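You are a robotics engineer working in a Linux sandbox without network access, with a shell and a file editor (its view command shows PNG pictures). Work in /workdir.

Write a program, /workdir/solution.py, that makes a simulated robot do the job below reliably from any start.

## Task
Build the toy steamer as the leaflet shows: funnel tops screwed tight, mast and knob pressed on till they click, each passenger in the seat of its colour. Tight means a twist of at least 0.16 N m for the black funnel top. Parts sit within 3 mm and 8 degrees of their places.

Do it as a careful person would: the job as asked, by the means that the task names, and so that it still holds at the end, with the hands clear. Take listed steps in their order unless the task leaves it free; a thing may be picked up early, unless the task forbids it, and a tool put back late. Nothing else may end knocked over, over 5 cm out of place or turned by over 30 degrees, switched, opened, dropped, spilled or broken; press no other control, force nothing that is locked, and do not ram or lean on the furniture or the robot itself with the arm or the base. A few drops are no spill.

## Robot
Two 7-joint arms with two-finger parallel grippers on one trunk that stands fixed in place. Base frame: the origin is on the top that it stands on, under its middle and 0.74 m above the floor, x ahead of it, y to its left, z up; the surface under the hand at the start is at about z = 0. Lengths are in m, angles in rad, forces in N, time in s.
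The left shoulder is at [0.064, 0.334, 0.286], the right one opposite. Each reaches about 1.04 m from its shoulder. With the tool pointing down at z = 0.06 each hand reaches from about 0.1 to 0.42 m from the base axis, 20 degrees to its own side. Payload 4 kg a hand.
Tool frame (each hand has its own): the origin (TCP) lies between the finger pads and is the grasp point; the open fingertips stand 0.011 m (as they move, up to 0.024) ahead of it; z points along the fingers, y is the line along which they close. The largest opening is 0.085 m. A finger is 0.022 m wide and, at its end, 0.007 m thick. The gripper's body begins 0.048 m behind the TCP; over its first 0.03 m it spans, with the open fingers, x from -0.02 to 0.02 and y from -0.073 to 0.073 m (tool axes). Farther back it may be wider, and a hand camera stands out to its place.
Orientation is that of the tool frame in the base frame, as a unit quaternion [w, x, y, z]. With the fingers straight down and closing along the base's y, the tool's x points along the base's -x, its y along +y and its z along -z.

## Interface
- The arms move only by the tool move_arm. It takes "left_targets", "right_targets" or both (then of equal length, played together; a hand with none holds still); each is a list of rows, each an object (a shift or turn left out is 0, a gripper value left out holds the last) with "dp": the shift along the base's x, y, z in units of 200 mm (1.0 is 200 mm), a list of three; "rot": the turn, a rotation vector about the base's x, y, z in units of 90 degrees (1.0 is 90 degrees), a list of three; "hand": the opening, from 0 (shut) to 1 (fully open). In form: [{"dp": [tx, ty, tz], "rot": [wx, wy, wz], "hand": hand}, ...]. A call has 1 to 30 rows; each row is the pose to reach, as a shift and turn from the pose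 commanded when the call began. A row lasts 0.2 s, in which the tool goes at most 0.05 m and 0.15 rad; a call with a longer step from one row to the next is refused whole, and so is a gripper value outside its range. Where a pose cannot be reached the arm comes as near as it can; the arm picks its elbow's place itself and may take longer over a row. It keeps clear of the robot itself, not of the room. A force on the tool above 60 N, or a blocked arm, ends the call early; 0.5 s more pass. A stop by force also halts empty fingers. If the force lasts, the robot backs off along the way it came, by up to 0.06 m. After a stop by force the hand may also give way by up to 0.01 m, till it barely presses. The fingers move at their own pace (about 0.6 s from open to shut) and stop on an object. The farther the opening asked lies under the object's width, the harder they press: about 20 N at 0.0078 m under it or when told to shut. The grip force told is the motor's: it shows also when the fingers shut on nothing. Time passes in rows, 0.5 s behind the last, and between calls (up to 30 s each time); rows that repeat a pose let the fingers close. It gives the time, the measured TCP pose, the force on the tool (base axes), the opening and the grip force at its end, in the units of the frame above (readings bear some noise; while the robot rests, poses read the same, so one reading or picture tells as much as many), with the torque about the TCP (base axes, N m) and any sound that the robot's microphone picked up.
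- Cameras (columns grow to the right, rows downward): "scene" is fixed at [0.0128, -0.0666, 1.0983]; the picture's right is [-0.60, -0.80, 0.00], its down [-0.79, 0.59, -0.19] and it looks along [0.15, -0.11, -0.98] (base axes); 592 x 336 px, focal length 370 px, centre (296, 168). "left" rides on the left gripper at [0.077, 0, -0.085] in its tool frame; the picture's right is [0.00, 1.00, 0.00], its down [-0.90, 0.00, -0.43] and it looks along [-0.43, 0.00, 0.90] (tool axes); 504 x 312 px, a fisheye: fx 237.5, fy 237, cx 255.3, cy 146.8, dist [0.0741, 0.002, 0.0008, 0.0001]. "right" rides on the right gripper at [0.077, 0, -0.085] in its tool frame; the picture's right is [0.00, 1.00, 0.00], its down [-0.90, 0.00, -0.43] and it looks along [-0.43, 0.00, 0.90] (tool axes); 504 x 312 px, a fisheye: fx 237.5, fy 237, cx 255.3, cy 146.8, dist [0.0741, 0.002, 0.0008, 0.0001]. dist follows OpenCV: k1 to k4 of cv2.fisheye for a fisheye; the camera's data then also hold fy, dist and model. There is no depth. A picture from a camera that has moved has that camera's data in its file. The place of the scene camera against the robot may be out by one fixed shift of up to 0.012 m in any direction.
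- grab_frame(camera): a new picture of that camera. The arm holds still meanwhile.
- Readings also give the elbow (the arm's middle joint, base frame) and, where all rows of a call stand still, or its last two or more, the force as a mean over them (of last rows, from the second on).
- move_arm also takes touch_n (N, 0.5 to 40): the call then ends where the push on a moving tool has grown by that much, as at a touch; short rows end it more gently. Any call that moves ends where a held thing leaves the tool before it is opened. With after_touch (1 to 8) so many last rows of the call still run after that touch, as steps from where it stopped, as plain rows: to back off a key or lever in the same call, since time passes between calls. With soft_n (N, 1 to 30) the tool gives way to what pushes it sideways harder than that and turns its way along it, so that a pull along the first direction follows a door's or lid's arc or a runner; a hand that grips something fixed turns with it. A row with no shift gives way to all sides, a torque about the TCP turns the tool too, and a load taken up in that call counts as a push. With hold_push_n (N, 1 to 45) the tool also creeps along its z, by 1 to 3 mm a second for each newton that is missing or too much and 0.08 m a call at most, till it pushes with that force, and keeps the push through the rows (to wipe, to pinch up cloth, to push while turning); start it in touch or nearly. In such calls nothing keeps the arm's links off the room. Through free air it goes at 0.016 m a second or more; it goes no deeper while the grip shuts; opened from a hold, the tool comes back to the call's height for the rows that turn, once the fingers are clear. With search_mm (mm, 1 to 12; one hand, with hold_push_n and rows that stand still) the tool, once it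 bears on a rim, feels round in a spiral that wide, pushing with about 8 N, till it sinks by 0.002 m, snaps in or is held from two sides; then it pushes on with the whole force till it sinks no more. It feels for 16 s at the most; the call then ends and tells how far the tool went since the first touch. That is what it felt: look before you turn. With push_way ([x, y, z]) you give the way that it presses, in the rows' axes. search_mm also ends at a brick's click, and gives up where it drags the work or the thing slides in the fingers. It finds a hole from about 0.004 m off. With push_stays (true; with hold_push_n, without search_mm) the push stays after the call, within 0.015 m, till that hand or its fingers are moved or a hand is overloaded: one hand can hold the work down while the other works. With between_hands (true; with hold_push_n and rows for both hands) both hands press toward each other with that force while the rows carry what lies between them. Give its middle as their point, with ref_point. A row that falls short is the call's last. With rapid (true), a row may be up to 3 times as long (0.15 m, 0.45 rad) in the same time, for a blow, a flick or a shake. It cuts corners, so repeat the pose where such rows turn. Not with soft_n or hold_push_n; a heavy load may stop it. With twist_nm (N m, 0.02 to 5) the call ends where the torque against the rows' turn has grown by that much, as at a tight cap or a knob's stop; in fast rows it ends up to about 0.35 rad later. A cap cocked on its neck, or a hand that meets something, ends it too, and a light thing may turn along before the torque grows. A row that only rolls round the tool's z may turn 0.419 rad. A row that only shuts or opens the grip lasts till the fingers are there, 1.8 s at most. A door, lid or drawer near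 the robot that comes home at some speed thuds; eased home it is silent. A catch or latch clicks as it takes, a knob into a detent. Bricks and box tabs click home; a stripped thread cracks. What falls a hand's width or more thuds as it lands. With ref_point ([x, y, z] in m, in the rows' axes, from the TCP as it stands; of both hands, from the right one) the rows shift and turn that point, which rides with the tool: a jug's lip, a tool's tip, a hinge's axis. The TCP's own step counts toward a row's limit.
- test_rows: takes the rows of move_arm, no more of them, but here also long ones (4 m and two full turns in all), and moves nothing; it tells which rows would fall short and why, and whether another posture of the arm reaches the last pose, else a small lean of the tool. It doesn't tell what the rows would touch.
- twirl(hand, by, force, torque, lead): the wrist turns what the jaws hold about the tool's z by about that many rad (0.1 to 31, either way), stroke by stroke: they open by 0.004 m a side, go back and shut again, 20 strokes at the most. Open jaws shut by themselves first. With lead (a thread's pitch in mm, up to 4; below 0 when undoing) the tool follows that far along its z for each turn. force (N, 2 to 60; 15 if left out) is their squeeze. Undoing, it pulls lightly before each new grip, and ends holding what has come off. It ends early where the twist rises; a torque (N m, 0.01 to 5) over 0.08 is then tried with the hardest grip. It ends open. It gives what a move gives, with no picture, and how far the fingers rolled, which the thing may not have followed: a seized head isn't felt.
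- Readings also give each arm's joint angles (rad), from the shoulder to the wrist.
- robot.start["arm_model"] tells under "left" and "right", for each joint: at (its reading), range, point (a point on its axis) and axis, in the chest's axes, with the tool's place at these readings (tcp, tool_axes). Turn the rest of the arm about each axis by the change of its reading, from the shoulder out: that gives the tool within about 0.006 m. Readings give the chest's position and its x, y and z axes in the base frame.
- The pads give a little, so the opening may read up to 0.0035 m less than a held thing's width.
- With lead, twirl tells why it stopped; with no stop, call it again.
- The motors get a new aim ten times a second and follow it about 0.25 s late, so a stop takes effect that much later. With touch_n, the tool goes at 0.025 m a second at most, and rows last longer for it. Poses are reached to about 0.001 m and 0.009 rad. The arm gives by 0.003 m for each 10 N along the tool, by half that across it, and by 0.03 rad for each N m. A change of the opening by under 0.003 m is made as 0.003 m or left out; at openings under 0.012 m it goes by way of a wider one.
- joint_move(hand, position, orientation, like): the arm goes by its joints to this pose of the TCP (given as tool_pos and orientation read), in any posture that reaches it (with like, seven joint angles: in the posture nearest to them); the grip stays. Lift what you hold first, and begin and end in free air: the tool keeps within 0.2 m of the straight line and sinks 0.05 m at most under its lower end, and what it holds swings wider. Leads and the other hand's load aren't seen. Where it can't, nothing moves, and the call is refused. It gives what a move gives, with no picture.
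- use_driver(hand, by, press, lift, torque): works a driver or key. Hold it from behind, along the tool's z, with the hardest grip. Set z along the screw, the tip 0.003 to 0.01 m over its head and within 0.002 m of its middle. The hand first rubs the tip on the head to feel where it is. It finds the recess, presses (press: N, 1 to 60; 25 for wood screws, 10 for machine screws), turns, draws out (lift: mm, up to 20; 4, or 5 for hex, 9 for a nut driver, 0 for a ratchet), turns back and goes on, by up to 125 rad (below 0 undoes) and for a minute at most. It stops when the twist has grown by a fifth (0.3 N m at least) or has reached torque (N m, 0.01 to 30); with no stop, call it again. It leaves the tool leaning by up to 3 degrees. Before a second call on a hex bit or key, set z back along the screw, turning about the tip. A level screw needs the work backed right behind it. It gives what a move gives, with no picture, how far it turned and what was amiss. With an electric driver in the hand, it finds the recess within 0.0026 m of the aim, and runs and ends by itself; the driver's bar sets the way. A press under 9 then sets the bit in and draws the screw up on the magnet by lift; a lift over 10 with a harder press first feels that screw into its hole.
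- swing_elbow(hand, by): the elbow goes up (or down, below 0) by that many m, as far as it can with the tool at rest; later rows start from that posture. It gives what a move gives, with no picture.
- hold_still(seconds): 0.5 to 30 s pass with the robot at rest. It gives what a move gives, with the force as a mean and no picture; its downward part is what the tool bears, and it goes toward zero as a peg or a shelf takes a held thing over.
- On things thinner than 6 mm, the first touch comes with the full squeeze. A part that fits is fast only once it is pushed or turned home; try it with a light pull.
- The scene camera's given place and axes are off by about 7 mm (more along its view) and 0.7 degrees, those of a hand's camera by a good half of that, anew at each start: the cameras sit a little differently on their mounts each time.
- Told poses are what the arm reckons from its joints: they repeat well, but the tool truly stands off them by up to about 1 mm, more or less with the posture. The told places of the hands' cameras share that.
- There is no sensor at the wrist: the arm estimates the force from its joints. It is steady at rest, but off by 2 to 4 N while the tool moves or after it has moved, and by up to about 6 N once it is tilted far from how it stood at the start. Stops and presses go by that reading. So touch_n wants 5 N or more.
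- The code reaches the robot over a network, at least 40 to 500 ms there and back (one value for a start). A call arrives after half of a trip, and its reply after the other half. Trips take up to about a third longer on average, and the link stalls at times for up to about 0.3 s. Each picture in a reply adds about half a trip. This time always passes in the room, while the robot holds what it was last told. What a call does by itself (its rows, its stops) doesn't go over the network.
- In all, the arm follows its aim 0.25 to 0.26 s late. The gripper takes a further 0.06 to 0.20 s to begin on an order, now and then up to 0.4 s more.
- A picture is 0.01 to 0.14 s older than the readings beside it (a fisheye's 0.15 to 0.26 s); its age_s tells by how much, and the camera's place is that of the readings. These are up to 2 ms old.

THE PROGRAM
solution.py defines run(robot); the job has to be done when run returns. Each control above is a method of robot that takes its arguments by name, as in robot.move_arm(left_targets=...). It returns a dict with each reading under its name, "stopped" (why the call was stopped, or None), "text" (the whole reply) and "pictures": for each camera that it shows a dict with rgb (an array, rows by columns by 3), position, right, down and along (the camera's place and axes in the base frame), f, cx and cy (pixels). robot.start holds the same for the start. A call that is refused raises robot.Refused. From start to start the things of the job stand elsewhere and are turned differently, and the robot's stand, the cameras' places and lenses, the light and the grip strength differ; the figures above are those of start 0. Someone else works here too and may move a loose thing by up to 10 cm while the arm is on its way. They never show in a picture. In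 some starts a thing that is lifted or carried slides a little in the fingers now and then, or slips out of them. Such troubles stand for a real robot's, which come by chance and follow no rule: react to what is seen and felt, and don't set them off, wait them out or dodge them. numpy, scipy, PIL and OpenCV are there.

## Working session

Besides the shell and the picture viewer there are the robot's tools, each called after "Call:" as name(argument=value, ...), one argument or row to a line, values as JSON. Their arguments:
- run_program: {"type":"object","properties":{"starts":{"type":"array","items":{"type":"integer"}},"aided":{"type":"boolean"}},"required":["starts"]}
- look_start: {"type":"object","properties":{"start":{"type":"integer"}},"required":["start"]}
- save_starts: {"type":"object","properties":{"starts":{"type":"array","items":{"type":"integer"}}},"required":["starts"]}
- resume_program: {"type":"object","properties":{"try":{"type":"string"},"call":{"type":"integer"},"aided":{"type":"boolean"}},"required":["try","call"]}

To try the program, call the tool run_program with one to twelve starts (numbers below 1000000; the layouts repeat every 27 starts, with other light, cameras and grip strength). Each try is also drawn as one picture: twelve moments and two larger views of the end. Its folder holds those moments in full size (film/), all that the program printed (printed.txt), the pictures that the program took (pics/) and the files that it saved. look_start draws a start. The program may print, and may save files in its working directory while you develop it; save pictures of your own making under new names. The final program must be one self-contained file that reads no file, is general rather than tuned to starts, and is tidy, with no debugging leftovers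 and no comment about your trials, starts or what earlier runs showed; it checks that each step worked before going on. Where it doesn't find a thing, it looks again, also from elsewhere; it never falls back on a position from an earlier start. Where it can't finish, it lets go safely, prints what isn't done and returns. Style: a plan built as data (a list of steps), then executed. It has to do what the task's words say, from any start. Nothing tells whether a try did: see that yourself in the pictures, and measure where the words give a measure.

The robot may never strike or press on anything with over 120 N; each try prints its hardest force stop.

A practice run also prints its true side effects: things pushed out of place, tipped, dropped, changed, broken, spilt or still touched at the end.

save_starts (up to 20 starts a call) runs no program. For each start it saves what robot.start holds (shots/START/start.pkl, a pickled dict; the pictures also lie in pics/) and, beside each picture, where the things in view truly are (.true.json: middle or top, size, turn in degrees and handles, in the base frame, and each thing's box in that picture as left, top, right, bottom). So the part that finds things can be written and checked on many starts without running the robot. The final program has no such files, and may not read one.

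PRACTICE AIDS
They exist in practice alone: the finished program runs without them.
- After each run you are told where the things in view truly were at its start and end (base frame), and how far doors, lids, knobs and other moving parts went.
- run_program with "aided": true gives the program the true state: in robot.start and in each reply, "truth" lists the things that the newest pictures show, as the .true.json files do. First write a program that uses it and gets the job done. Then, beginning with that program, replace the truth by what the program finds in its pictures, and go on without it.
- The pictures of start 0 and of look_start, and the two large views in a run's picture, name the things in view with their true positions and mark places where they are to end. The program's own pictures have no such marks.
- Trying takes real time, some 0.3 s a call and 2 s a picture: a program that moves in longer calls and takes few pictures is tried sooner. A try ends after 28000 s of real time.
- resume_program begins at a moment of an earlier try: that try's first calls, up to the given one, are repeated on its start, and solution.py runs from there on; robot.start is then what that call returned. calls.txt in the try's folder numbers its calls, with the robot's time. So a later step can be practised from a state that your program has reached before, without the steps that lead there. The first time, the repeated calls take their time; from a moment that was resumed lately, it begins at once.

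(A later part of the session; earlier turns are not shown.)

```bash
cd /workdir && cat src/a_head.py src/b_shapes.py
```

```text
"""Builds the toy steamer of the leaflet with two arms and their hand cameras."""
from dataclasses import dataclass, field
from functools import cached_property, lru_cache
from itertools import chain, islice, permutations, product

import cv2
import numpy as np
from scipy.spatial.transform import Rotation

MM = 1e-3
DEG = np.pi / 180
UP = np.array([0.0, 0.0, 1.0])


# ---------------------------------------------------------------- poses

def shift(x=0.0, y=0.0, z=0.0):
    pose = np.eye(4)
    pose[:3, 3] = x, y, z
    return pose


def turn(x=0.0, y=0.0, z=0.0):
    pose = np.eye(4)
    pose[:3, :3] = cv2.Rodrigues(np.array([x, y, z], float))[0]
    return pose


def inverse(pose):
    result = np.eye(4)
    result[:3, :3] = pose[:3, :3].T
    result[:3, 3] = -pose[:3, :3].T @ pose[:3, 3]
    return result


def moved(pose, points):
    return np.asarray(points, float) @ pose[:3, :3].T + pose[:3, 3]


def nudged(pose, change, pivot=(0.0, 0.0, 0.0)):
    """The pose after a shift and a turn along the outer axes, the turn about a point of the body."""
    centre = moved(pose, pivot)
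    return shift(*(centre + change[:3])) @ turn(*change[3:6]) @ shift(*-centre) @ pose


def placed(pose, position):
    result = pose.copy()
    result[:3, 3] = position
    return result


def raised(pose, height):
    return shift(z=height) @ pose


def rotation_between(first, second):
    return Rotation.from_matrix(second[:3, :3] @ first[:3, :3].T).as_rotvec()


def heading(pose):
    return np.arctan2(pose[1, 0], pose[0, 0])


def wrapped(angle, period=2 * np.pi):
    return (angle + period / 2) % period - period / 2


def norm(vectors):
    return np.linalg.norm(vectors, axis=-1)


def unit(vectors):
    return vectors / (norm(vectors)[..., None] + 1e-12)


# ---------------------------------------------------------------- shapes

class Solid:
    """A convex body, given in mm as a stack of level rings that run counter-clockwise."""

    def __init__(self, rings, colour=None, top=None, contrast=(0, 0, 0), spacing=2.0):
        self.rings = np.asarray(rings, float) * MM
        self.colour, self.top = colour, top or colour
        self.contrast = unit(np.array(contrast, float))
        self.spacing = spacing * MM
        self.flat = len(self.rings) == 1
        self.corners = self.rings.reshape(-1, 3)
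        self.centre = (self.corners.min(0) + self.corners.max(0)) / 2
        self.radius = norm(self.corners - self.centre).max()
        ahead = np.roll(self.rings, -1, axis=1)
        sides = unit(np.cross(ahead[1:] - self.rings[:-1], self.rings[1:] - ahead[:-1]))
        self.normals = np.vstack([sides.reshape(-1, 3), -UP, UP])
        anchors = np.vstack([self.rings[:-1].reshape(-1, 3), self.rings[0, 0], self.rings[-1, 0]])
        self.offsets = (self.normals * anchors).sum(1)

    @cached_property
    def edges(self):
        """Points along all edges, with each edge's direction and its two faces."""
        levels, count, _ = self.rings.shape
        last = len(self.normals) - 1
        faces = np.vstack([np.full(count, last - 1), np.arange(last - 1).reshape(-1, count), np.full(count, last)])
        start = np.vstack([self.corners, self.rings[:-1].reshape(-1, 3)])
        end = np.vstack([np.roll(self.rings, -1, axis=1).reshape(-1, 3), self.rings[1:].reshape(-1, 3)])
        one = np.r_[faces[:-1].ravel(), np.roll(faces[1:-1], 1, axis=1).ravel()]
        other = np.r_[faces[1:].ravel(), faces[1:-1].ravel()]
        pieces = np.maximum(1, np.round(norm(end - start) / self.spacing)).astype(int)
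        edge = np.repeat(np.arange(len(start)), pieces)
        along = np.concatenate([(np.arange(n) + 0.5) / n for n in pieces])[:, None]
        return start[edge] + along * (end - start)[edge], unit(end - start)[edge], one[edge], other[edge]

    def contour(self, eye):
        """Points of the outline and of the sharp edges that face the eye; their directions; outward ways."""
        points, tangents, one, other = self.edges
        facing = self.normals @ eye > self.offsets
        sharp = (self.normals[one] * self.normals[other]).sum(1) < 0.5
        shown = (facing[one] != facing[other]) | (facing[one] & sharp)
        outward = points - self.centre if self.flat else self.normals[one] + self.normals[other]
        return points[shown], tangents[shown], outward[shown]

    @cached_property
    def skin(self):
        """Points spread over the faces, away from the edges, with normals and colours."""
        count = self.rings.shape[1]
        ahead = np.roll(self.rings, -1, axis=1)
        spots = [(0.5, 0.5)] if count > 8 else list(product((0.2, 0.5, 0.8), (0.3, 0.7)))
        points, faces = [], []
        for across, high in spots:
            line = self.rings + across * (ahead - self.rings)
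            points.append((line[:-1] + high * (line[1:] - line[:-1])).reshape(-1, 3))
            faces.append(np.arange(len(self.normals) - 2))
        for face, ring in ((-2, self.rings[0]), (-1, self.rings[-1])):
            rim = np.vstack([ring, (ring + np.roll(ring, -1, axis=0)) / 2]) if count <= 8 else ring
            for share in (0.55, 0.8):
                points.append(ring.mean(0) + share * (rim - ring.mean(0)))
                faces.append(np.full(len(rim), face))
        points, faces = np.vstack(points), np.concatenate(faces)
        return points, self.normals[faces], np.where(faces == -1, self.top, self.colour)

    @cached_property
    def cloud(self):
        """Points all over the surface."""
        spacing = max(self.spacing, 4 * MM)
        lines = [np.arange(low, high, spacing) for low, high in zip(self.corners.min(0), self.corners.max(0))]
        grid = np.stack(np.meshgrid(*lines), axis=-1).reshape(-1, 3)
        gaps = grid @ self.normals.T - self.offsets
        surface = grid - gaps.max(1)[:, None] * self.normals[gaps.argmax(1)]
        return thinned(np.vstack([self.edges[0], surface[np.abs(gaps.max(1) + spacing / 2) < 0.51 * spacing]]), spacing)

    def holds(self, points, margin=0.0):
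        """Whether each point lies inside the body, grown by the margin."""
        return (points @ self.normals.T - self.offsets).max(-1) < margin

    def hides(self, points, eye, margin):
        """Whether the body, grown by the margin, lies between each point and the eye."""
        hidden = np.zeros(len(points), bool)
        rays = eye - points
        near = norm(np.cross(unit(rays), self.centre - points)) < self.radius + margin
        if self.flat or not near.any():
            return hidden
        depth = self.offsets + margin - points[near] @ self.normals.T
        rate = rays[near] @ self.normals.T
        when = depth / np.where(np.abs(rate) < 1e-12, 1e-12, rate)
        enters = np.where(rate < 0, when, 0).max(1).clip(0)
        leaves = np.where(rate >= 0, when, 1).min(1)
        hidden[near] = leaves > enters
        return hidden


def level(outline, z):
    return np.c_[outline, np.full(len(outline), float(z))]


def oval(half_x, half_y, count=32):
    angle = np.arange(count) * 2 * np.pi / count
    return np.c_[half_x * np.cos(angle), half_y * np.sin(angle)]


def oblong(x0, x1, y0, y1):
    return np.array([[x0, y0], [x1, y0], [x1, y1], [x0, y1]], float)


def prism(outline, z0, z1, *colours, **options):
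    return Solid([level(outline, z0), level(outline, z1)], *colours, **options)


def block(length, width, z0, z1, *colours, **options):
    return prism(oblong(-length / 2, length / 2, -width / 2, width / 2), z0, z1, *colours, **options)


def lid(outline, z0, z1, *colours):
    """A prism whose upper edge is rounded."""
    return Solid([level(outline, z0), level(outline, z1 - 0.8), level(outline * (1 - 0.8 / outline.max(0)), z1)], *colours)


def lathe(profile, *colours, at=(0, 0), count=32, **options):
    return Solid([level(oval(r, r, count) + at, z) for r, z in profile], *colours, **options)


def rod(diameter, z0, z1, *colours, **options):
    return lathe([(diameter / 2, z0), (diameter / 2, z1)], *colours, **options)


def hole(diameter, z, at=(0, 0)):
    return lathe([(diameter / 2, z)], "any", at=at, count=16)


@dataclass(eq=False)
class Shape:
    """A thing's bodies, from the middle of its foot. Bodies without a colour only hide and obstruct."""
    name: str
    solids: list
    period: float = 0.0
    width: float = 0.0
    grip_level: float = 0.0
    reversible: bool = False

    @cached_property
    def corners(self):
        return np.vstack([solid.corners for solid in self.solids])

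    @cached_property
    def height(self):
        return self.corners[:, 2].max()

    @cached_property
    def radius(self):
        return norm(self.corners[:, :2]).max()

    @cached_property
    def middle(self):
        return UP * self.height / 2

    @cached_property
    def cloud(self):
        return np.vstack([solid.cloud for solid in self.solids if not solid.flat])

    @cached_property
    def skin(self):
        parts = [solid.skin for solid in self.solids if solid.colour and not solid.flat]
        points, normals, colours = (np.concatenate(column) for column in zip(*parts))
        spacing = max(3 * MM, self.radius / 12)
        keep = thinning(points + spacing * normals, spacing)
        return points[keep], normals[keep], colours[keep]

    def hides(self, points, eye, margin):
        return np.any([solid.hides(points, eye, margin) for solid in self.solids], axis=0)

    def contour(self, eye):
        parts = [(*solid.contour(eye), solid.contrast) for solid in self.solids if solid.colour]
        points, tangents, outward = (np.vstack([part[i] for part in parts]) for i in range(3))
        contrast = np.vstack([np.tile(part[3], (len(part[0]), 1)) for part in parts])
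        shown = ~self.hides(points, eye, -0.2 * MM)
        return points[shown], tangents[shown], outward[shown], contrast[shown]


def thinning(points, spacing):
    return np.unique(np.round(points / spacing).astype(int), axis=0, return_index=True)[1]


def thinned(points, spacing):
    return points[thinning(points, spacing)]


def hull_outline():
    stern = np.linspace(0, np.pi / 2, 16)
    bow = np.linspace(0, 1, 24)
    side = np.vstack([np.c_[-127.2 - 47.9 * np.cos(stern), 57.6 * np.sin(stern)],
                      np.c_[64.8 + 110.2 * bow, 57.6 * (1 - bow ** 2.36)]])
    return np.vstack([side[::-1], side[1:-1] * [1, -1]])


def rounded(length, width, radius):
    corner = oval(radius, radius, 20)[:6]
    corners = [corner + [length / 2 - radius, width / 2 - radius]]
    corners.append(corners[0][::-1] * [-1, 1])
    return np.vstack([*corners, -corners[0], -corners[1]])


def tray_body():
    outer, inner = rounded(320, 240, 20), rounded(306, 226, 13)
    rim = [prism(np.array([outer[i - 1], outer[i], inner[i], inner[i - 1]]), 0, TRAY_RIM) for i in range(len(outer))]
    return Shape("tray", [prism(outer, 0, TRAY_FLOOR), *rim])


def easel_section(z):
    front = np.c_[np.full(13, -75 + z / np.tan(60 * DEG)), np.linspace(213, -213, 13)]
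    return level(np.vstack([front, [[76, -213], [76, 213]]]), z)


def passenger(colour):
    return Shape(f"{colour} passenger", [
        lathe([(8.2, 0), (8.9, 1), (8.9, 26), (7.9, 29), (5.5, 31.5)], colour),
        lathe([(4.5, 31.5), (7.2, 35), (8, 39), (7.2, 43)], "wood"),
        rod(17.8, 43, 45, colour), lathe([(6.1, 45), (5.5, 49)], colour)], width=18 * MM, grip_level=14 * MM)


DECK_LEVEL = 40
POSTS = [(12, 0), (-48, 0)]
SEATS = {"blue": (-101, 42), "purple": (-101, -42), "yellow": (63, 42), "green": (63, -42)}
SEAT_CONTRAST = {"blue": (-1, -0.8, -0.3), "purple": (-0.6, -1, 0), "yellow": (0.4, 0.4, -1), "green": (-1, 0.3, 0)}

HULL = Shape("hull", [
    prism(hull_outline(), DECK_LEVEL - 4, DECK_LEVEL, "wood", contrast=(1, 0.3, 0), spacing=3),
    *[lathe([(12.4, DECK_LEVEL), (12.4, 45.6), (11.4, 46.8)], colour, at=SEATS[colour], contrast=way)
      for colour, way in SEAT_CONTRAST.items()],
    *[rod(10, DECK_LEVEL, 138, at=at, count=12) for at in POSTS],
    rod(8, DECK_LEVEL, 62, at=(-150, 0), count=12), rod(8, DECK_LEVEL, 50, at=(125, 0), count=12)],
    period=2 * np.pi)
TRAY_FLOOR, TRAY_RIM = 5, 14
TRAY = Shape("tray", [prism(rounded(320, 240, 20), TRAY_RIM - 2, TRAY_RIM, "wood", contrast=(1, -0.5, -0.7), spacing=5)],
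             period=np.pi)
TRAY_BODY = tray_body()
SHOULDER = Shape("shoulder", [rod(100, 0, 220, count=16, spacing=12), rod(150, 220, 350, count=16, spacing=12)])
POLE = Shape("camera pole", [rod(106, 0, 65, count=16, spacing=12), prism(oblong(-90, 32, -34, 34), 65, 700, spacing=20)])
LEAFLET = Shape("leaflet", [Solid([easel_section(z) for z in (0, 20, 40, 60, 90, 130, 190, 258)], "white", spacing=6)],
                period=2 * np.pi)
BOAT = Shape("lifeboat", [prism(oval(27, 9.5, 40), 0, 13.3, "orange"), lid(oval(27, 9.5, 40), 13.3, 15, "white")],
             period=np.pi, width=19 * MM, grip_level=4 * MM)
SALOON = Shape("saloon", [block(120, 54, 0, 30, "white"), hole(11, 30, (30, 0)), hole(11, 30, (-30, 0))],
               period=np.pi, width=54 * MM, grip_level=19 * MM, reversible=True)
DECK = Shape("upper deck", [block(124, 58, 0, 8, "blue"), hole(11, 8, (30, 0)), hole(11, 8, (-30, 0))],
             period=np.pi, width=58 * MM, grip_level=-4 * MM, reversible=True)
ROOF = oblong(-17, 17, -20.6, 20.6)
CABIN = Shape("cabin", [block(30.6, 39.6, 0, 25, "yellow"), lid(ROOF, 25, 28, "green", "greenish")],
              period=np.pi, width=42 * MM, grip_level=11 * MM)
WHEELHOUSE = Shape("wheelhouse", [block(30.6, 39.6, 0, 51, "white"), lid(ROOF, 51, 54, "red")],
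                   period=np.pi, width=42 * MM, grip_level=26 * MM)
FUNNEL = Shape("funnel", [rod(30, 0, 34, "red"), hole(11, 34)], width=30 * MM, grip_level=12 * MM, reversible=True)
BAND = Shape("funnel band", [rod(30, 0, 12, "white"), hole(11, 12)],
             width=30 * MM, grip_level=2.5 * MM, reversible=True)
TOP = Shape("funnel top", [rod(29.8, 0, 22, "black")], width=30 * MM, grip_level=6 * MM)
BUOY = Shape("lifebuoy", [lathe([(15.2, 0), (16.6, 2), (16.6, 8.5), (15.4, 10.3)], "striped"), hole(11.3, 10.3)],
             width=33 * MM, grip_level=2 * MM, reversible=True)
MAST = Shape("mast", [rod(16, 0, 72, "wood"), rod(9, 72, 117, "wood")], width=16 * MM, grip_level=50 * MM)
BASKET = Shape("basket", [rod(27, 0, 16, "green", "greenish"), hole(22, 16)], width=27 * MM, grip_level=3 * MM)
KNOB = Shape("knob", [lathe([(8.8, 0), (10.3, 5), (10.8, 10), (10.2, 14), (8.4, 17.5), (5.7, 20.2), (2.4, 21.7)], "yellow")],
             width=21 * MM, grip_level=3 * MM)
PASSENGERS = {colour: passenger(colour) for colour in SEATS}


# ---------------------------------------------------------------- the hand

MAX_OPENING = 85 * MM
PAD_DEPTH, PAD_HALF_WIDTH = 7 * MM, 11 * MM
CAMERA_TILT = 25.5 * DEG
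CAMERA_MOUNT = shift(0.077, 0, -0.085) @ turn(y=-CAMERA_TILT) @ turn(z=np.pi / 2)


def fingertip(opening):
    """How far ahead of the TCP the fingertips stand."""
    return np.sqrt(57.1 ** 2 - (opening / MM / 2 - 4.9) ** 2) * MM - 32 * MM


def hand_shape(opening):
    """The hand in the tool frame: first what its own camera sees of it, then the rest."""
    return hand_opened_by(round(opening / MM))


@lru_cache(maxsize=None)
def hand_opened_by(millimetres):
    inner, tip = millimetres / 2, fingertip(millimetres * MM) / MM
    solids = []
    for side in (1, -1):
        def section(half_x, y0, y1, z):
            return level(oblong(-half_x, half_x, *sorted((side * y0, side * y1))), z)
        solids += [
            Solid([section(11, inner, inner + 11, tip - 37), section(11, inner, inner + 7, tip)], spacing=4),
            Solid([section(15, inner - 1, inner + 32, tip - 60), section(15, inner, inner + 30, tip - 43),
                   section(13, inner, inner + 11, tip - 37)], spacing=5),
            Solid([section(19.5, 5, 50 + inner / 2, -82), section(19.5, inner - 3, inner + 32, tip - 55)], spacing=5)]
    solids += [block(36, 70, -100, -59, spacing=5), rod(77, -150, -96, count=16, spacing=6),
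               prism(oblong(38, 101, -17, 17), -128, -75, spacing=5),
               prism(oblong(30, 82, -46, 46), -164, -137, spacing=6), rod(90, -350, -150, count=12, spacing=15),
               block(40, 70, -78, -48, spacing=5)]
    return Shape("hand", solids)


FINGER_SOLIDS, SEEN_OF_HAND = 6, 8
```

```bash
cd /workdir && cat src/c_vision.py
```

```text
# ---------------------------------------------------------------- pictures

def ramp(values, low, high):
    return np.clip((values - low) / (high - low), 0, 1)


# colour: (hue, hue tolerance, least saturation, greatest saturation)
HUES = {"red": (0, 13, 0.42, 2), "orange": (26, 10, 0.66, 2), "yellow": (52, 11, 0.5, 2),
        "green": (125, 32, 0.4, 2), "blue": (217, 18, 0.3, 2), "purple": (276, 26, 0.25, 2),
        "wood": (37, 18, 0.14, 0.8), "table": (125, 45, 0.1, 0.42), "greenish": (125, 45, 0.1, 2)}


class View:
    """A picture of a hand's camera, with the camera's pose and what the hand covers of it."""

    def __init__(self, picture, opening, correction=np.eye(4), held=None):
        self.rgb = np.asarray(picture["rgb"], np.float32)
        self.focal = np.array([picture["f"], picture.get("fy", picture["f"])])
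        self.centre = np.array([picture["cx"], picture["cy"]])
        self.distortion = np.asarray(picture["dist"], float)
        axes = np.array([picture["right"], picture["down"], picture["along"]]).T
        self.told = shift(*picture["position"])
        self.told[:3, :3] = Rotation.from_matrix(axes).as_matrix()
        self.tool = self.told @ inverse(CAMERA_MOUNT)
        self.camera = self.told @ correction
        self.opening, self.held = opening, held
        self.colours = {}

    def pixels(self, points):
        """Where points in the camera's own axes show."""
        off_axis = norm(points[..., :2]) + 1e-12
        angle = np.arctan2(off_axis, points[..., 2])
        bent = angle * np.polyval([*self.distortion[::-1], 1], angle ** 2)
        return self.centre + self.focal * points[..., :2] * (bent / off_axis)[..., None]

    def project(self, points):
        return self.pixels(moved(inverse(self.camera), points))

    def mask(self, bodies):
        """Which pixels are clear of the picture's rim and of these bodies at their poses."""
        rows, columns = self.rgb.shape[:2]
        free = np.zeros((rows, columns), np.uint8)
        cv2.circle(free, tuple(self.centre.astype(int).tolist()), int(1.1 * self.focal[0]), 1, -1)
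        for solid, pose in bodies:
            points = moved(inverse(self.camera) @ pose, solid.edges[0])
            points = points[points[:, 2] > 0]
            if len(points):
                cv2.fillConvexPoly(free, cv2.convexHull(np.round(self.pixels(points)).astype(np.int32)), 0)
        return cv2.erode(free, np.ones((7, 7), np.uint8), borderValue=0).astype(np.float32)

    @cached_property
    def clear(self):
        bodies = [(solid, self.tool) for solid in hand_shape(self.opening).solids[:SEEN_OF_HAND]]
        if self.held:
            bodies += [(solid, self.tool @ self.held.pose) for solid in self.held.shape.solids]
        return self.mask(bodies)

    @cached_property
    def clear_in_hand(self):
        return self.mask([(solid, self.tool) for solid in hand_shape(self.opening).solids[FINGER_SOLIDS:SEEN_OF_HAND]])

    @cached_property
    def fingers(self):
        return Thing(Shape("fingers", hand_shape(self.opening).solids[:FINGER_SOLIDS]), self.tool)

    @cached_property
    def hsv(self):
        return cv2.split(cv2.cvtColor(cv2.GaussianBlur(self.rgb, (0, 0), 0.8) / 255, cv2.COLOR_RGB2HSV))

    def colour(self, name):
        """How well each pixel agrees with a colour, or with any of a tuple of colours, from 0 to 1."""
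        if name not in self.colours:
            hue, saturation, value = self.hsv
            if isinstance(name, tuple):
                match = np.max([self.colour(one) for one in name], axis=0)
            elif name == "striped":
                red, white = (cv2.dilate(self.colour(one), np.ones((13, 13))) for one in ("red", "white"))
                match = cv2.dilate(self.colour(("red", "white")), np.ones((3, 3))) * red * white
            elif name == "white":
                match = ramp(saturation, 0.3, 0.18) * ramp(value, 0.3, 0.42) * (1 - self.colour("table"))
            elif name == "black":
                match = np.maximum(ramp(value, 0.33, 0.22), ramp(value, 0.68, 0.5) * ramp(saturation, 0.3, 0.2)
                                   * (1 - self.colour("table")))
            else:
                middle, spread, least, most = HUES[name]
                match = (ramp(np.abs(wrapped(hue - middle, 360)), 1.3 * spread, 0.8 * spread) * ramp(value, 0.05, 0.1)
                         * ramp(saturation, 0.8 * least, 1.1 * least) * ramp(saturation, 1.1 * most, 0.9 * most))
            self.colours[name] = match.astype(np.float32)
        return self.colours[name]

    @cached_property
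    def grain(self):
        """The direction of the edges as a doubled angle, of length 1 on strong edges."""
        smooth = cv2.GaussianBlur(self.rgb, (0, 0), 1.0)
        gx, gy = (cv2.Sobel(smooth, -1, dx, 1 - dx, scale=1 / 8) for dx in (1, 0))
        xx, yy, xy = (gx * gx).sum(2), (gy * gy).sum(2), (gx * gy).sum(2)
        return np.dstack([xx - yy, 2 * xy]) / (xx + yy + 30)[..., None]

    def edges(self, pixels, normals, contrast, reach):
        """How far along its normal the nearest clear edge lies from each pixel, and how strong that is."""
        steps = np.arange(-reach - 1, reach + 1.01, 0.25)
        line = pixels[:, None] + steps[:, None] * normals[:, None]
        aside = (normals[:, ::-1] * [1, -1])[:, None]
        profile = sum(sample(self.rgb, line + k * aside, cv2.INTER_CUBIC) for k in (-1, 0, 1)) / 3
        slope, steps = (profile[:, :-6] - profile[:, 6:]) / 1.5, steps[4:-4]
        strength = np.where(contrast.any(1)[:, None], (slope * contrast[:, None]).sum(2), norm(slope))
        before, here, after = strength[:, :-2], strength[:, 1:-1], strength[:, 2:]
        peaks = np.where((here >= before) & (here > after), here, 0).clip(0)
        best = np.arange(len(pixels)), np.argmax(np.sqrt(peaks) * np.exp(-0.5 * (steps / reach) ** 2), axis=1)
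        bend = np.minimum(before[best] - 2 * here[best] + after[best], -1e-6)
        return steps[best[1]] + 0.125 * np.clip((before[best] - after[best]) / bend, -1, 1), peaks[best]


def sample(image, pixels, method=cv2.INTER_LINEAR):
    """The image's values at pixels, 0 outside it."""
    grid = np.asarray(pixels, np.float32)
    if grid.size == 0:
        return np.zeros(grid.shape[:-1] + image.shape[2:], np.float32)
    values = cv2.remap(image, grid if grid.ndim == 3 else grid[None], None, method)
    return values if grid.ndim == 3 else values[0]


# ---------------------------------------------------------------- fitting shapes to pictures

@dataclass(eq=False)
class Thing:
    shape: Shape
    pose: np.ndarray

    @property
    def position(self):
        return self.pose[:3, 3]

    @property
    def middle(self):
        return moved(self.pose, self.shape.middle)


@dataclass
class Sight:
    """A shape in one view, and the other things that may hide it there."""
    view: View
    shape: Shape
    others: list = field(default_factory=list)
    in_hand: bool = False

    def shown(self, points, pose):
        """Which of the shape's points the picture shows."""
        world = moved(pose, points)
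        clear = self.view.clear_in_hand if self.in_hand else self.view.clear
        shown = sample(clear, self.view.project(world)) > 0.99
        for other in self.others + [self.view.fingers] * self.in_hand:
            back = inverse(other.pose)
            eye = moved(back, self.view.camera[:3, 3])
            shown[shown] = ~other.shape.hides(moved(back, world[shown]), eye, 1.5 * MM)
        return shown

    def contour(self, pose):
        """The contour's points that show, their pixels, normals and contrasts; and what share of all they are."""
        in_camera = inverse(self.view.camera) @ pose
        points, tangents, outward, contrast = self.shape.contour(inverse(in_camera)[:3, 3])
        pixels = self.view.pixels(moved(in_camera, points))
        along, out = (self.view.pixels(moved(in_camera, points + MM * way)) - pixels for way in (tangents, outward))
        normals = unit(along[:, ::-1] * [1, -1])
        normals *= np.where((normals * out).sum(1) < 0, -1, 1)[:, None]
        shown = self.shown(points, pose)
        return points[shown], pixels[shown], normals[shown], contrast[shown], shown.mean()

    def measure(self, pose, reach):
        """Contour points with the pixels of the edges found beside them, their normals and weights."""
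        points, pixels, normals, contrast, _ = self.contour(pose)
        if not len(points):
            return points, pixels, normals, np.zeros(0)
        offsets, strength = self.view.edges(pixels, normals, contrast, reach)
        apart = pixels[None] - pixels[:, None]
        across = np.abs((apart * normals[:, None]).sum(2))
        crowded = ((across > 0.7) & (across < 2.8) & (norm(apart) < across + 1) & (np.abs(normals @ normals.T) > 0.9))
        weights = ramp(strength, 4, 12) * np.where(crowded.any(1), 0.15, 1)
        return points, pixels + offsets[:, None] * normals, normals, weights

    def agreement(self, pose):
        """The shares of the contour that shows, of that which lies on edges, and of the skin in its colour."""
        _, pixels, normals, contrast, share = self.contour(pose)
        if len(pixels) < 12:
            return 0.0, 0.0, 0.0
        offsets, strength = self.view.edges(pixels, normals, contrast, 2.0)
        aligned = (sample(self.view.grain, pixels) * doubled(normals)).sum(1) > 0.1
        on_edges = np.mean(ramp(np.abs(offsets), 1.6, 0.6) * ramp(strength, 2, 6) * aligned)
        points, faces, colours = self.shape.skin
        eye = moved(inverse(pose), self.view.camera[:3, 3])
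        shown = ((unit(eye - points) * faces).sum(1) > 0.3) & ~self.shape.hides(points, eye, -0.2 * MM)
        shown &= self.shown(points, pose)
        spots = self.view.project(moved(pose, points))
        match = [sample(self.view.colour(name), spots[shown & (colours == name)]) for name in set(colours)]
        return share, on_edges, np.concatenate(match).mean() if shown.any() else 0.0

    def slide(self, pose, shifts):
        """Of the pose under each of these shifts, the one whose contour lies best on edges, and its score."""
        points, _, normals, _, share = self.contour(pose)
        if len(points) < 12:
            return pose, 0.0
        every = max(1, len(points) // 80)
        pixels = self.view.project(moved(pose, points[::every]) + shifts[:, None])
        scores = (sample(self.view.grain, pixels) * doubled(normals[::every])).sum(2).mean(1)
        scores -= 0.05 * norm(shifts) / norm(shifts).max()
        return shift(*shifts[scores.argmax()]) @ pose, scores.max() * min(1, 2 * share)


def doubled(normals):
    return np.c_[normals[:, 0] ** 2 - normals[:, 1] ** 2, 2 * normals[:, 0] * normals[:, 1]]


def square(half, step, axes=(0, 1)):
    line = np.arange(-round(half / step), round(half / step) + 1) * step
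    shifts = np.zeros((len(line) ** 2, 3))
    shifts[:, list(axes)] = list(product(line, line))
    return shifts


EDGE_NOISE = 0.6


def adjust(sights, poses_of, spreads, reaches):
    """Finds the parameters, each expected at 0 within its spread, that lay the sights' contours on the edges.

    poses_of gives the shape's pose in each sight for some parameters.
    """
    spreads = np.asarray(spreads, float)
    free = np.flatnonzero(spreads)
    values = np.zeros(len(spreads))
    for reach in reaches:
        found = [sight.measure(pose, reach) for sight, pose in zip(sights, poses_of(values))]
        trust = np.concatenate([weights for *_, weights in found])

        def errors(trial):
            return np.concatenate([((sight.view.project(moved(pose, points)) - pixels) * normals).sum(1)
                                   for sight, pose, (points, pixels, normals, _) in zip(sights, poses_of(trial), found)])

        error = errors(values)
        slopes = np.array([(errors(values + 1e-5 * step) - error) / 1e-5 for step in np.eye(len(values))[free]]).T
        change = np.zeros(len(free))
        for _ in range(5):
            weights = trust / (1 + ((error + slopes @ change) / (0.3 * reach)) ** 2) / EDGE_NOISE ** 2
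            stiffness = slopes.T @ (weights[:, None] * slopes) + np.diag(spreads[free] ** -2)
            change = -np.linalg.solve(stiffness, slopes.T @ (weights * error) + values[free] / spreads[free] ** 2)
        values[free] += change
    return values


@dataclass
class Match:
    """A thing, and how well some pictures bear it out."""
    thing: Thing
    shown: float
    on_edges: float
    in_colour: float

    @property
    def score(self):
        return (self.on_edges + 0.6 * self.in_colour) * min(1, 0.5 + self.shown)

    @property
    def good(self):
        return self.shown > 0.1 and self.on_edges > 0.5 and self.in_colour > 0.4


def judge(sights, pose):
    marks = np.array([sight.agreement(pose) for sight in sights])
    weights = [share ** 2 / norm((sight.view.camera - pose)[:3, 3]) ** 2 + 1e-9 for sight, share in zip(sights, marks[:, 0])]
    return Match(Thing(sights[0].shape, pose), marks[:, 0].max(), *np.average(marks[:, 1:], axis=0, weights=weights))


def fit(sights, pose, spreads, reaches=(3, 2, 1.5, 1.5)):
    """Refines a pose; the spreads say how freely it may shift along and turn about the base's axes."""
    middle = sights[0].shape.middle
    change = adjust(sights, lambda values: [nudged(pose, values, middle)] * len(sights), spreads, reaches)
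    return judge(sights, nudged(pose, change, middle))


def resting(shape, pose, play=0.02, lift=0.0):
    """The spreads of a thing that rests on a level surface."""
    spins_freely = shape.period == 0 and abs(pose[2, 2]) > 0.9
    return [play, play, lift, 0, 0, 0 if spins_freely else 10 * play]


def track(sight, pose):
    """Finds a resting thing within a few mm of where it is expected."""
    pose, _ = sight.slide(pose, square(6 * MM, 1 * MM))
    reaches = (6, 4, 3, 2, 1.5, 1.5) if sight.shape.radius > 0.1 else (3, 2, 1.5, 1.5)
    return fit([sight], pose, resting(sight.shape, pose), reaches)


def grid_step(shape):
    return max(2 * MM, shape.radius / 45)


def headings(shape, attitude):
    """The attitude, turned to every heading at which the shape looks different."""
    span = shape.period if abs(attitude[2, 2]) > 0.5 else 2 * np.pi
    count = span * norm(moved(attitude, shape.corners)[:, :2]).max() / grid_step(shape) / 3
    return [turn(z=yaw) @ attitude for yaw in np.linspace(0, span, max(1, int(count)), endpoint=False)]


def probes(shape, attitude):
    """Spots that show the shape's colours from any place above it, and spots around it that don't."""
    points, normals, colours = shape.skin
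    names = tuple(sorted(set(colours)))
    eye = moved(inverse(attitude), 10 * UP)
    upward = np.flatnonzero((normals @ attitude[2, :3] > 0.45) & ~shape.hides(points, eye, -0.2 * MM))
    upward = upward[::max(1, len(upward) // 40)]
    inside = moved(attitude, (points - 2.5 * MM * normals)[::max(1, len(points) // 60)])
    tops = moved(attitude, points[upward])
    corners = moved(attitude, shape.corners)
    rim = cv2.convexHull(corners[:, :2].astype(np.float32))[:, 0]
    widest = corners[norm(corners[:, None, :2] - rim).min(1) < 0.1 * MM, 2]
    side = np.roll(rim, -1, axis=0) - rim
    marks = np.linspace(0, norm(side).sum(), 25)[:-1] + 1e-4
    edge = np.searchsorted(np.cumsum(norm(side)), marks)
    around = rim[edge] + unit(side[edge]) * (marks - np.cumsum(norm(side))[edge] + norm(side[edge]))[:, None]
    around += unit(side[edge][:, ::-1] * [1, -1]) * max(4 * MM, shape.radius / 20)
    around = level(around, widest.max() if shape.radius < 0.2 else widest.min())
    return ([(spot, tuple(name for name in names if name != "greenish"), 0.5 / len(inside)) for spot in inside]
            + [(spot, name, 0.5 / len(tops)) for spot, name in zip(tops, colours[upward])]
            + [(spot, names, -0.5 / len(around)) for spot in around])


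def proposals(sight, attitudes, area, most):
    """Poses inside the area (x0, x1, y0, y1) at which the picture shows the shape's colours, the best first."""
    shape, view = sight.shape, sight.view
    step, cell = grid_step(shape), 6
    rim = int((shape.radius + shape.height) / step) + 6
    counts = [int(np.ceil((area[i + 1] - area[i]) / step / cell)) * cell for i in (0, 2)]
    lines = [area[2 * i] + step * np.arange(-rim, counts[i] + rim) for i in (0, 1)]
    ground = np.stack(np.meshgrid(*lines, indexing="ij"), axis=-1)
    free = view.mask([(solid, other.pose) for other in sight.others for solid in other.shape.solids]) * view.clear
    pixels, maps, found = {}, {}, []
    for attitude in attitudes:
        score = np.zeros(counts, np.float32)
        for spot, name, weight in probes(shape, attitude):
            height = round(spot[2] / (2 * step))
            if height not in pixels:
                pixels[height] = view.project(np.dstack([ground, np.full(ground.shape[:2], 2 * step * height)]))
            if (height, name) not in maps:
                maps[height, name] = sample(free * (view.colour(name) - 0.3), pixels[height]) + 0.3
            i, j = np.round(spot[:2] / step).astype(int) + rim
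            score += weight * maps[height, name][i:i + counts[0], j:j + counts[1]]
        cells = score.reshape(counts[0] // cell, cell, -1, cell).swapaxes(1, 2).reshape(counts[0] // cell, -1, cell ** 2)
        for i, j in zip(*np.nonzero(cells.max(2) > 0.3)):
            di, dj = divmod(cells[i, j].argmax(), cell)
            found.append((cells[i, j].max(), ground[rim + cell * i + di, rim + cell * j + dj], attitude))
    found.sort(key=lambda entry: -entry[0])
    return [shift(*place) @ attitude for _, place, attitude in found[:most]]


def search(sight, attitudes, area, count=1):
    """Finds up to so many things of a shape that rest in the area in one of these attitudes, the best first."""
    shape, view = sight.shape, sight.view
    faint = "wood" in shape.skin[2] and shape.radius < 0.05
    poses = proposals(sight, attitudes, area, 1000 if faint else 25 if shape.radius > 0.1 else 50 * count)
    shifts = square(max(7.5 * MM, shape.radius / 8), 1.5 * MM)
    tried, matches = [], []
    for pose, score in sorted((Sight(view, shape).slide(pose, shifts) for pose in poses), key=lambda entry: -entry[1]):
        if score < 0.2 or len(tried) >= 4 + 2 * count:
            break
        if all(norm((pose - old)[:3, 3]) > 5 * MM or norm(rotation_between(pose, old)) > 0.3 for old in tried):
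            tried.append(pose)
            matches.append(track(sight, pose))
    return sorted((match for match in matches if match.good), key=lambda match: -match.score)


def fit_in_hand(sight, held, lifted):
    """The pose in the tool frame of the part between the fingers; once lifted, it may have sunk, slid or swung there."""
    view, expected = sight.view, sight.view.tool @ held.pose
    pads = moved(inverse(held.pose), [0, 0, fingertip(view.opening) - PAD_DEPTH])

    def changed(pose, values):
        return pose @ nudged(np.eye(4), values, pads)

    def refined(pose, slide, sink, swing):
        spreads = [slide, 0.4 * MM, sink, 0, swing, 0.004 if held.shape.period else 0]
        return judge([sight], changed(pose, adjust([sight], lambda values: [changed(pose, values)], spreads, (3, 2, 1.5, 1.5))))

    if lifted:
        best = refined(sight.slide(expected, np.outer(np.arange(-14, 15), MM * UP))[0], 0.1 * MM, 5 * MM, 0.002)
        shifts = square(16 * MM, 1 * MM, (0, 2)) @ expected[:3, :3].T
        swung = [sight.slide(changed(expected, [0, 0, 0, 0, pitch, 0]), shifts) for pitch in np.arange(-40, 41, 5) * DEG]
        starts = [best.thing.pose] + [pose for pose, _ in sorted(swung, key=lambda entry: -entry[1])[:3]]
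        others = [refined(pose, 5 * MM, 5 * MM, 0.1) for pose in starts]
        for m in [best] + sorted(others, key=lambda m: -m.score)[:1]:  #DBG
            change = inverse(expected) @ m.thing.pose  #DBG
            dbg("in hand", (moved(change, pads) - pads) * 1000, rotation_between(np.eye(4), change) / DEG, m)  #DBG
        doubts = [0.0] + [0.1 + 0.2 * norm(rotation_between(expected, other.thing.pose)) for other in others]
        best = max(zip([best] + others, doubts), key=lambda entry: entry[0].score - entry[1])[0]
    else:
        best = refined(expected, 2 * MM, 0.05 * MM, 0.002)
        dbg("gripped", (moved(inverse(expected) @ best.thing.pose, pads) - pads) * 1000, best)  #DBG
    return inverse(view.tool) @ best.thing.pose if best.good else None


def seat_colours(views, hull):
    """Where the seat of each colour is, in the hull's frame."""
    def match(colour, place):
        ring = moved(hull, level(oval(11, 11) + place, 47) * MM)
        return sum(sample(view.colour(colour), view.project(ring)).mean() for view in views)
    best = max(permutations(SEATS.values()), key=lambda places: sum(map(match, SEATS, places)))
    return dict(zip(SEATS, best))


def calibrate(views, hull):
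    """How the camera truly sits on its mount, from views of the bare hull from several sides; and the hull's pose."""
    def correction(values):
        return shift(*values[:3]) @ turn(*values[3:6])

    def poses_of(values):
        pose = nudged(hull, values[6:12])
        return [view.camera @ inverse(view.told @ correction(values)) @ shift(*wobble) @ pose
                for view, wobble in zip(views, values[12:].reshape(-1, 3))]

    spreads = [5 * MM] * 3 + [0.01] * 3 + [0.02, 0.02, 0, 0, 0, 0.1] + [0.3 * MM] * 3 * len(views)
    values = adjust([Sight(view, HULL) for view in views], poses_of, spreads, (12, 9, 6, 4, 3, 2, 1.5, 1.5))
    return correction(values), nudged(hull, values[6:12])
```

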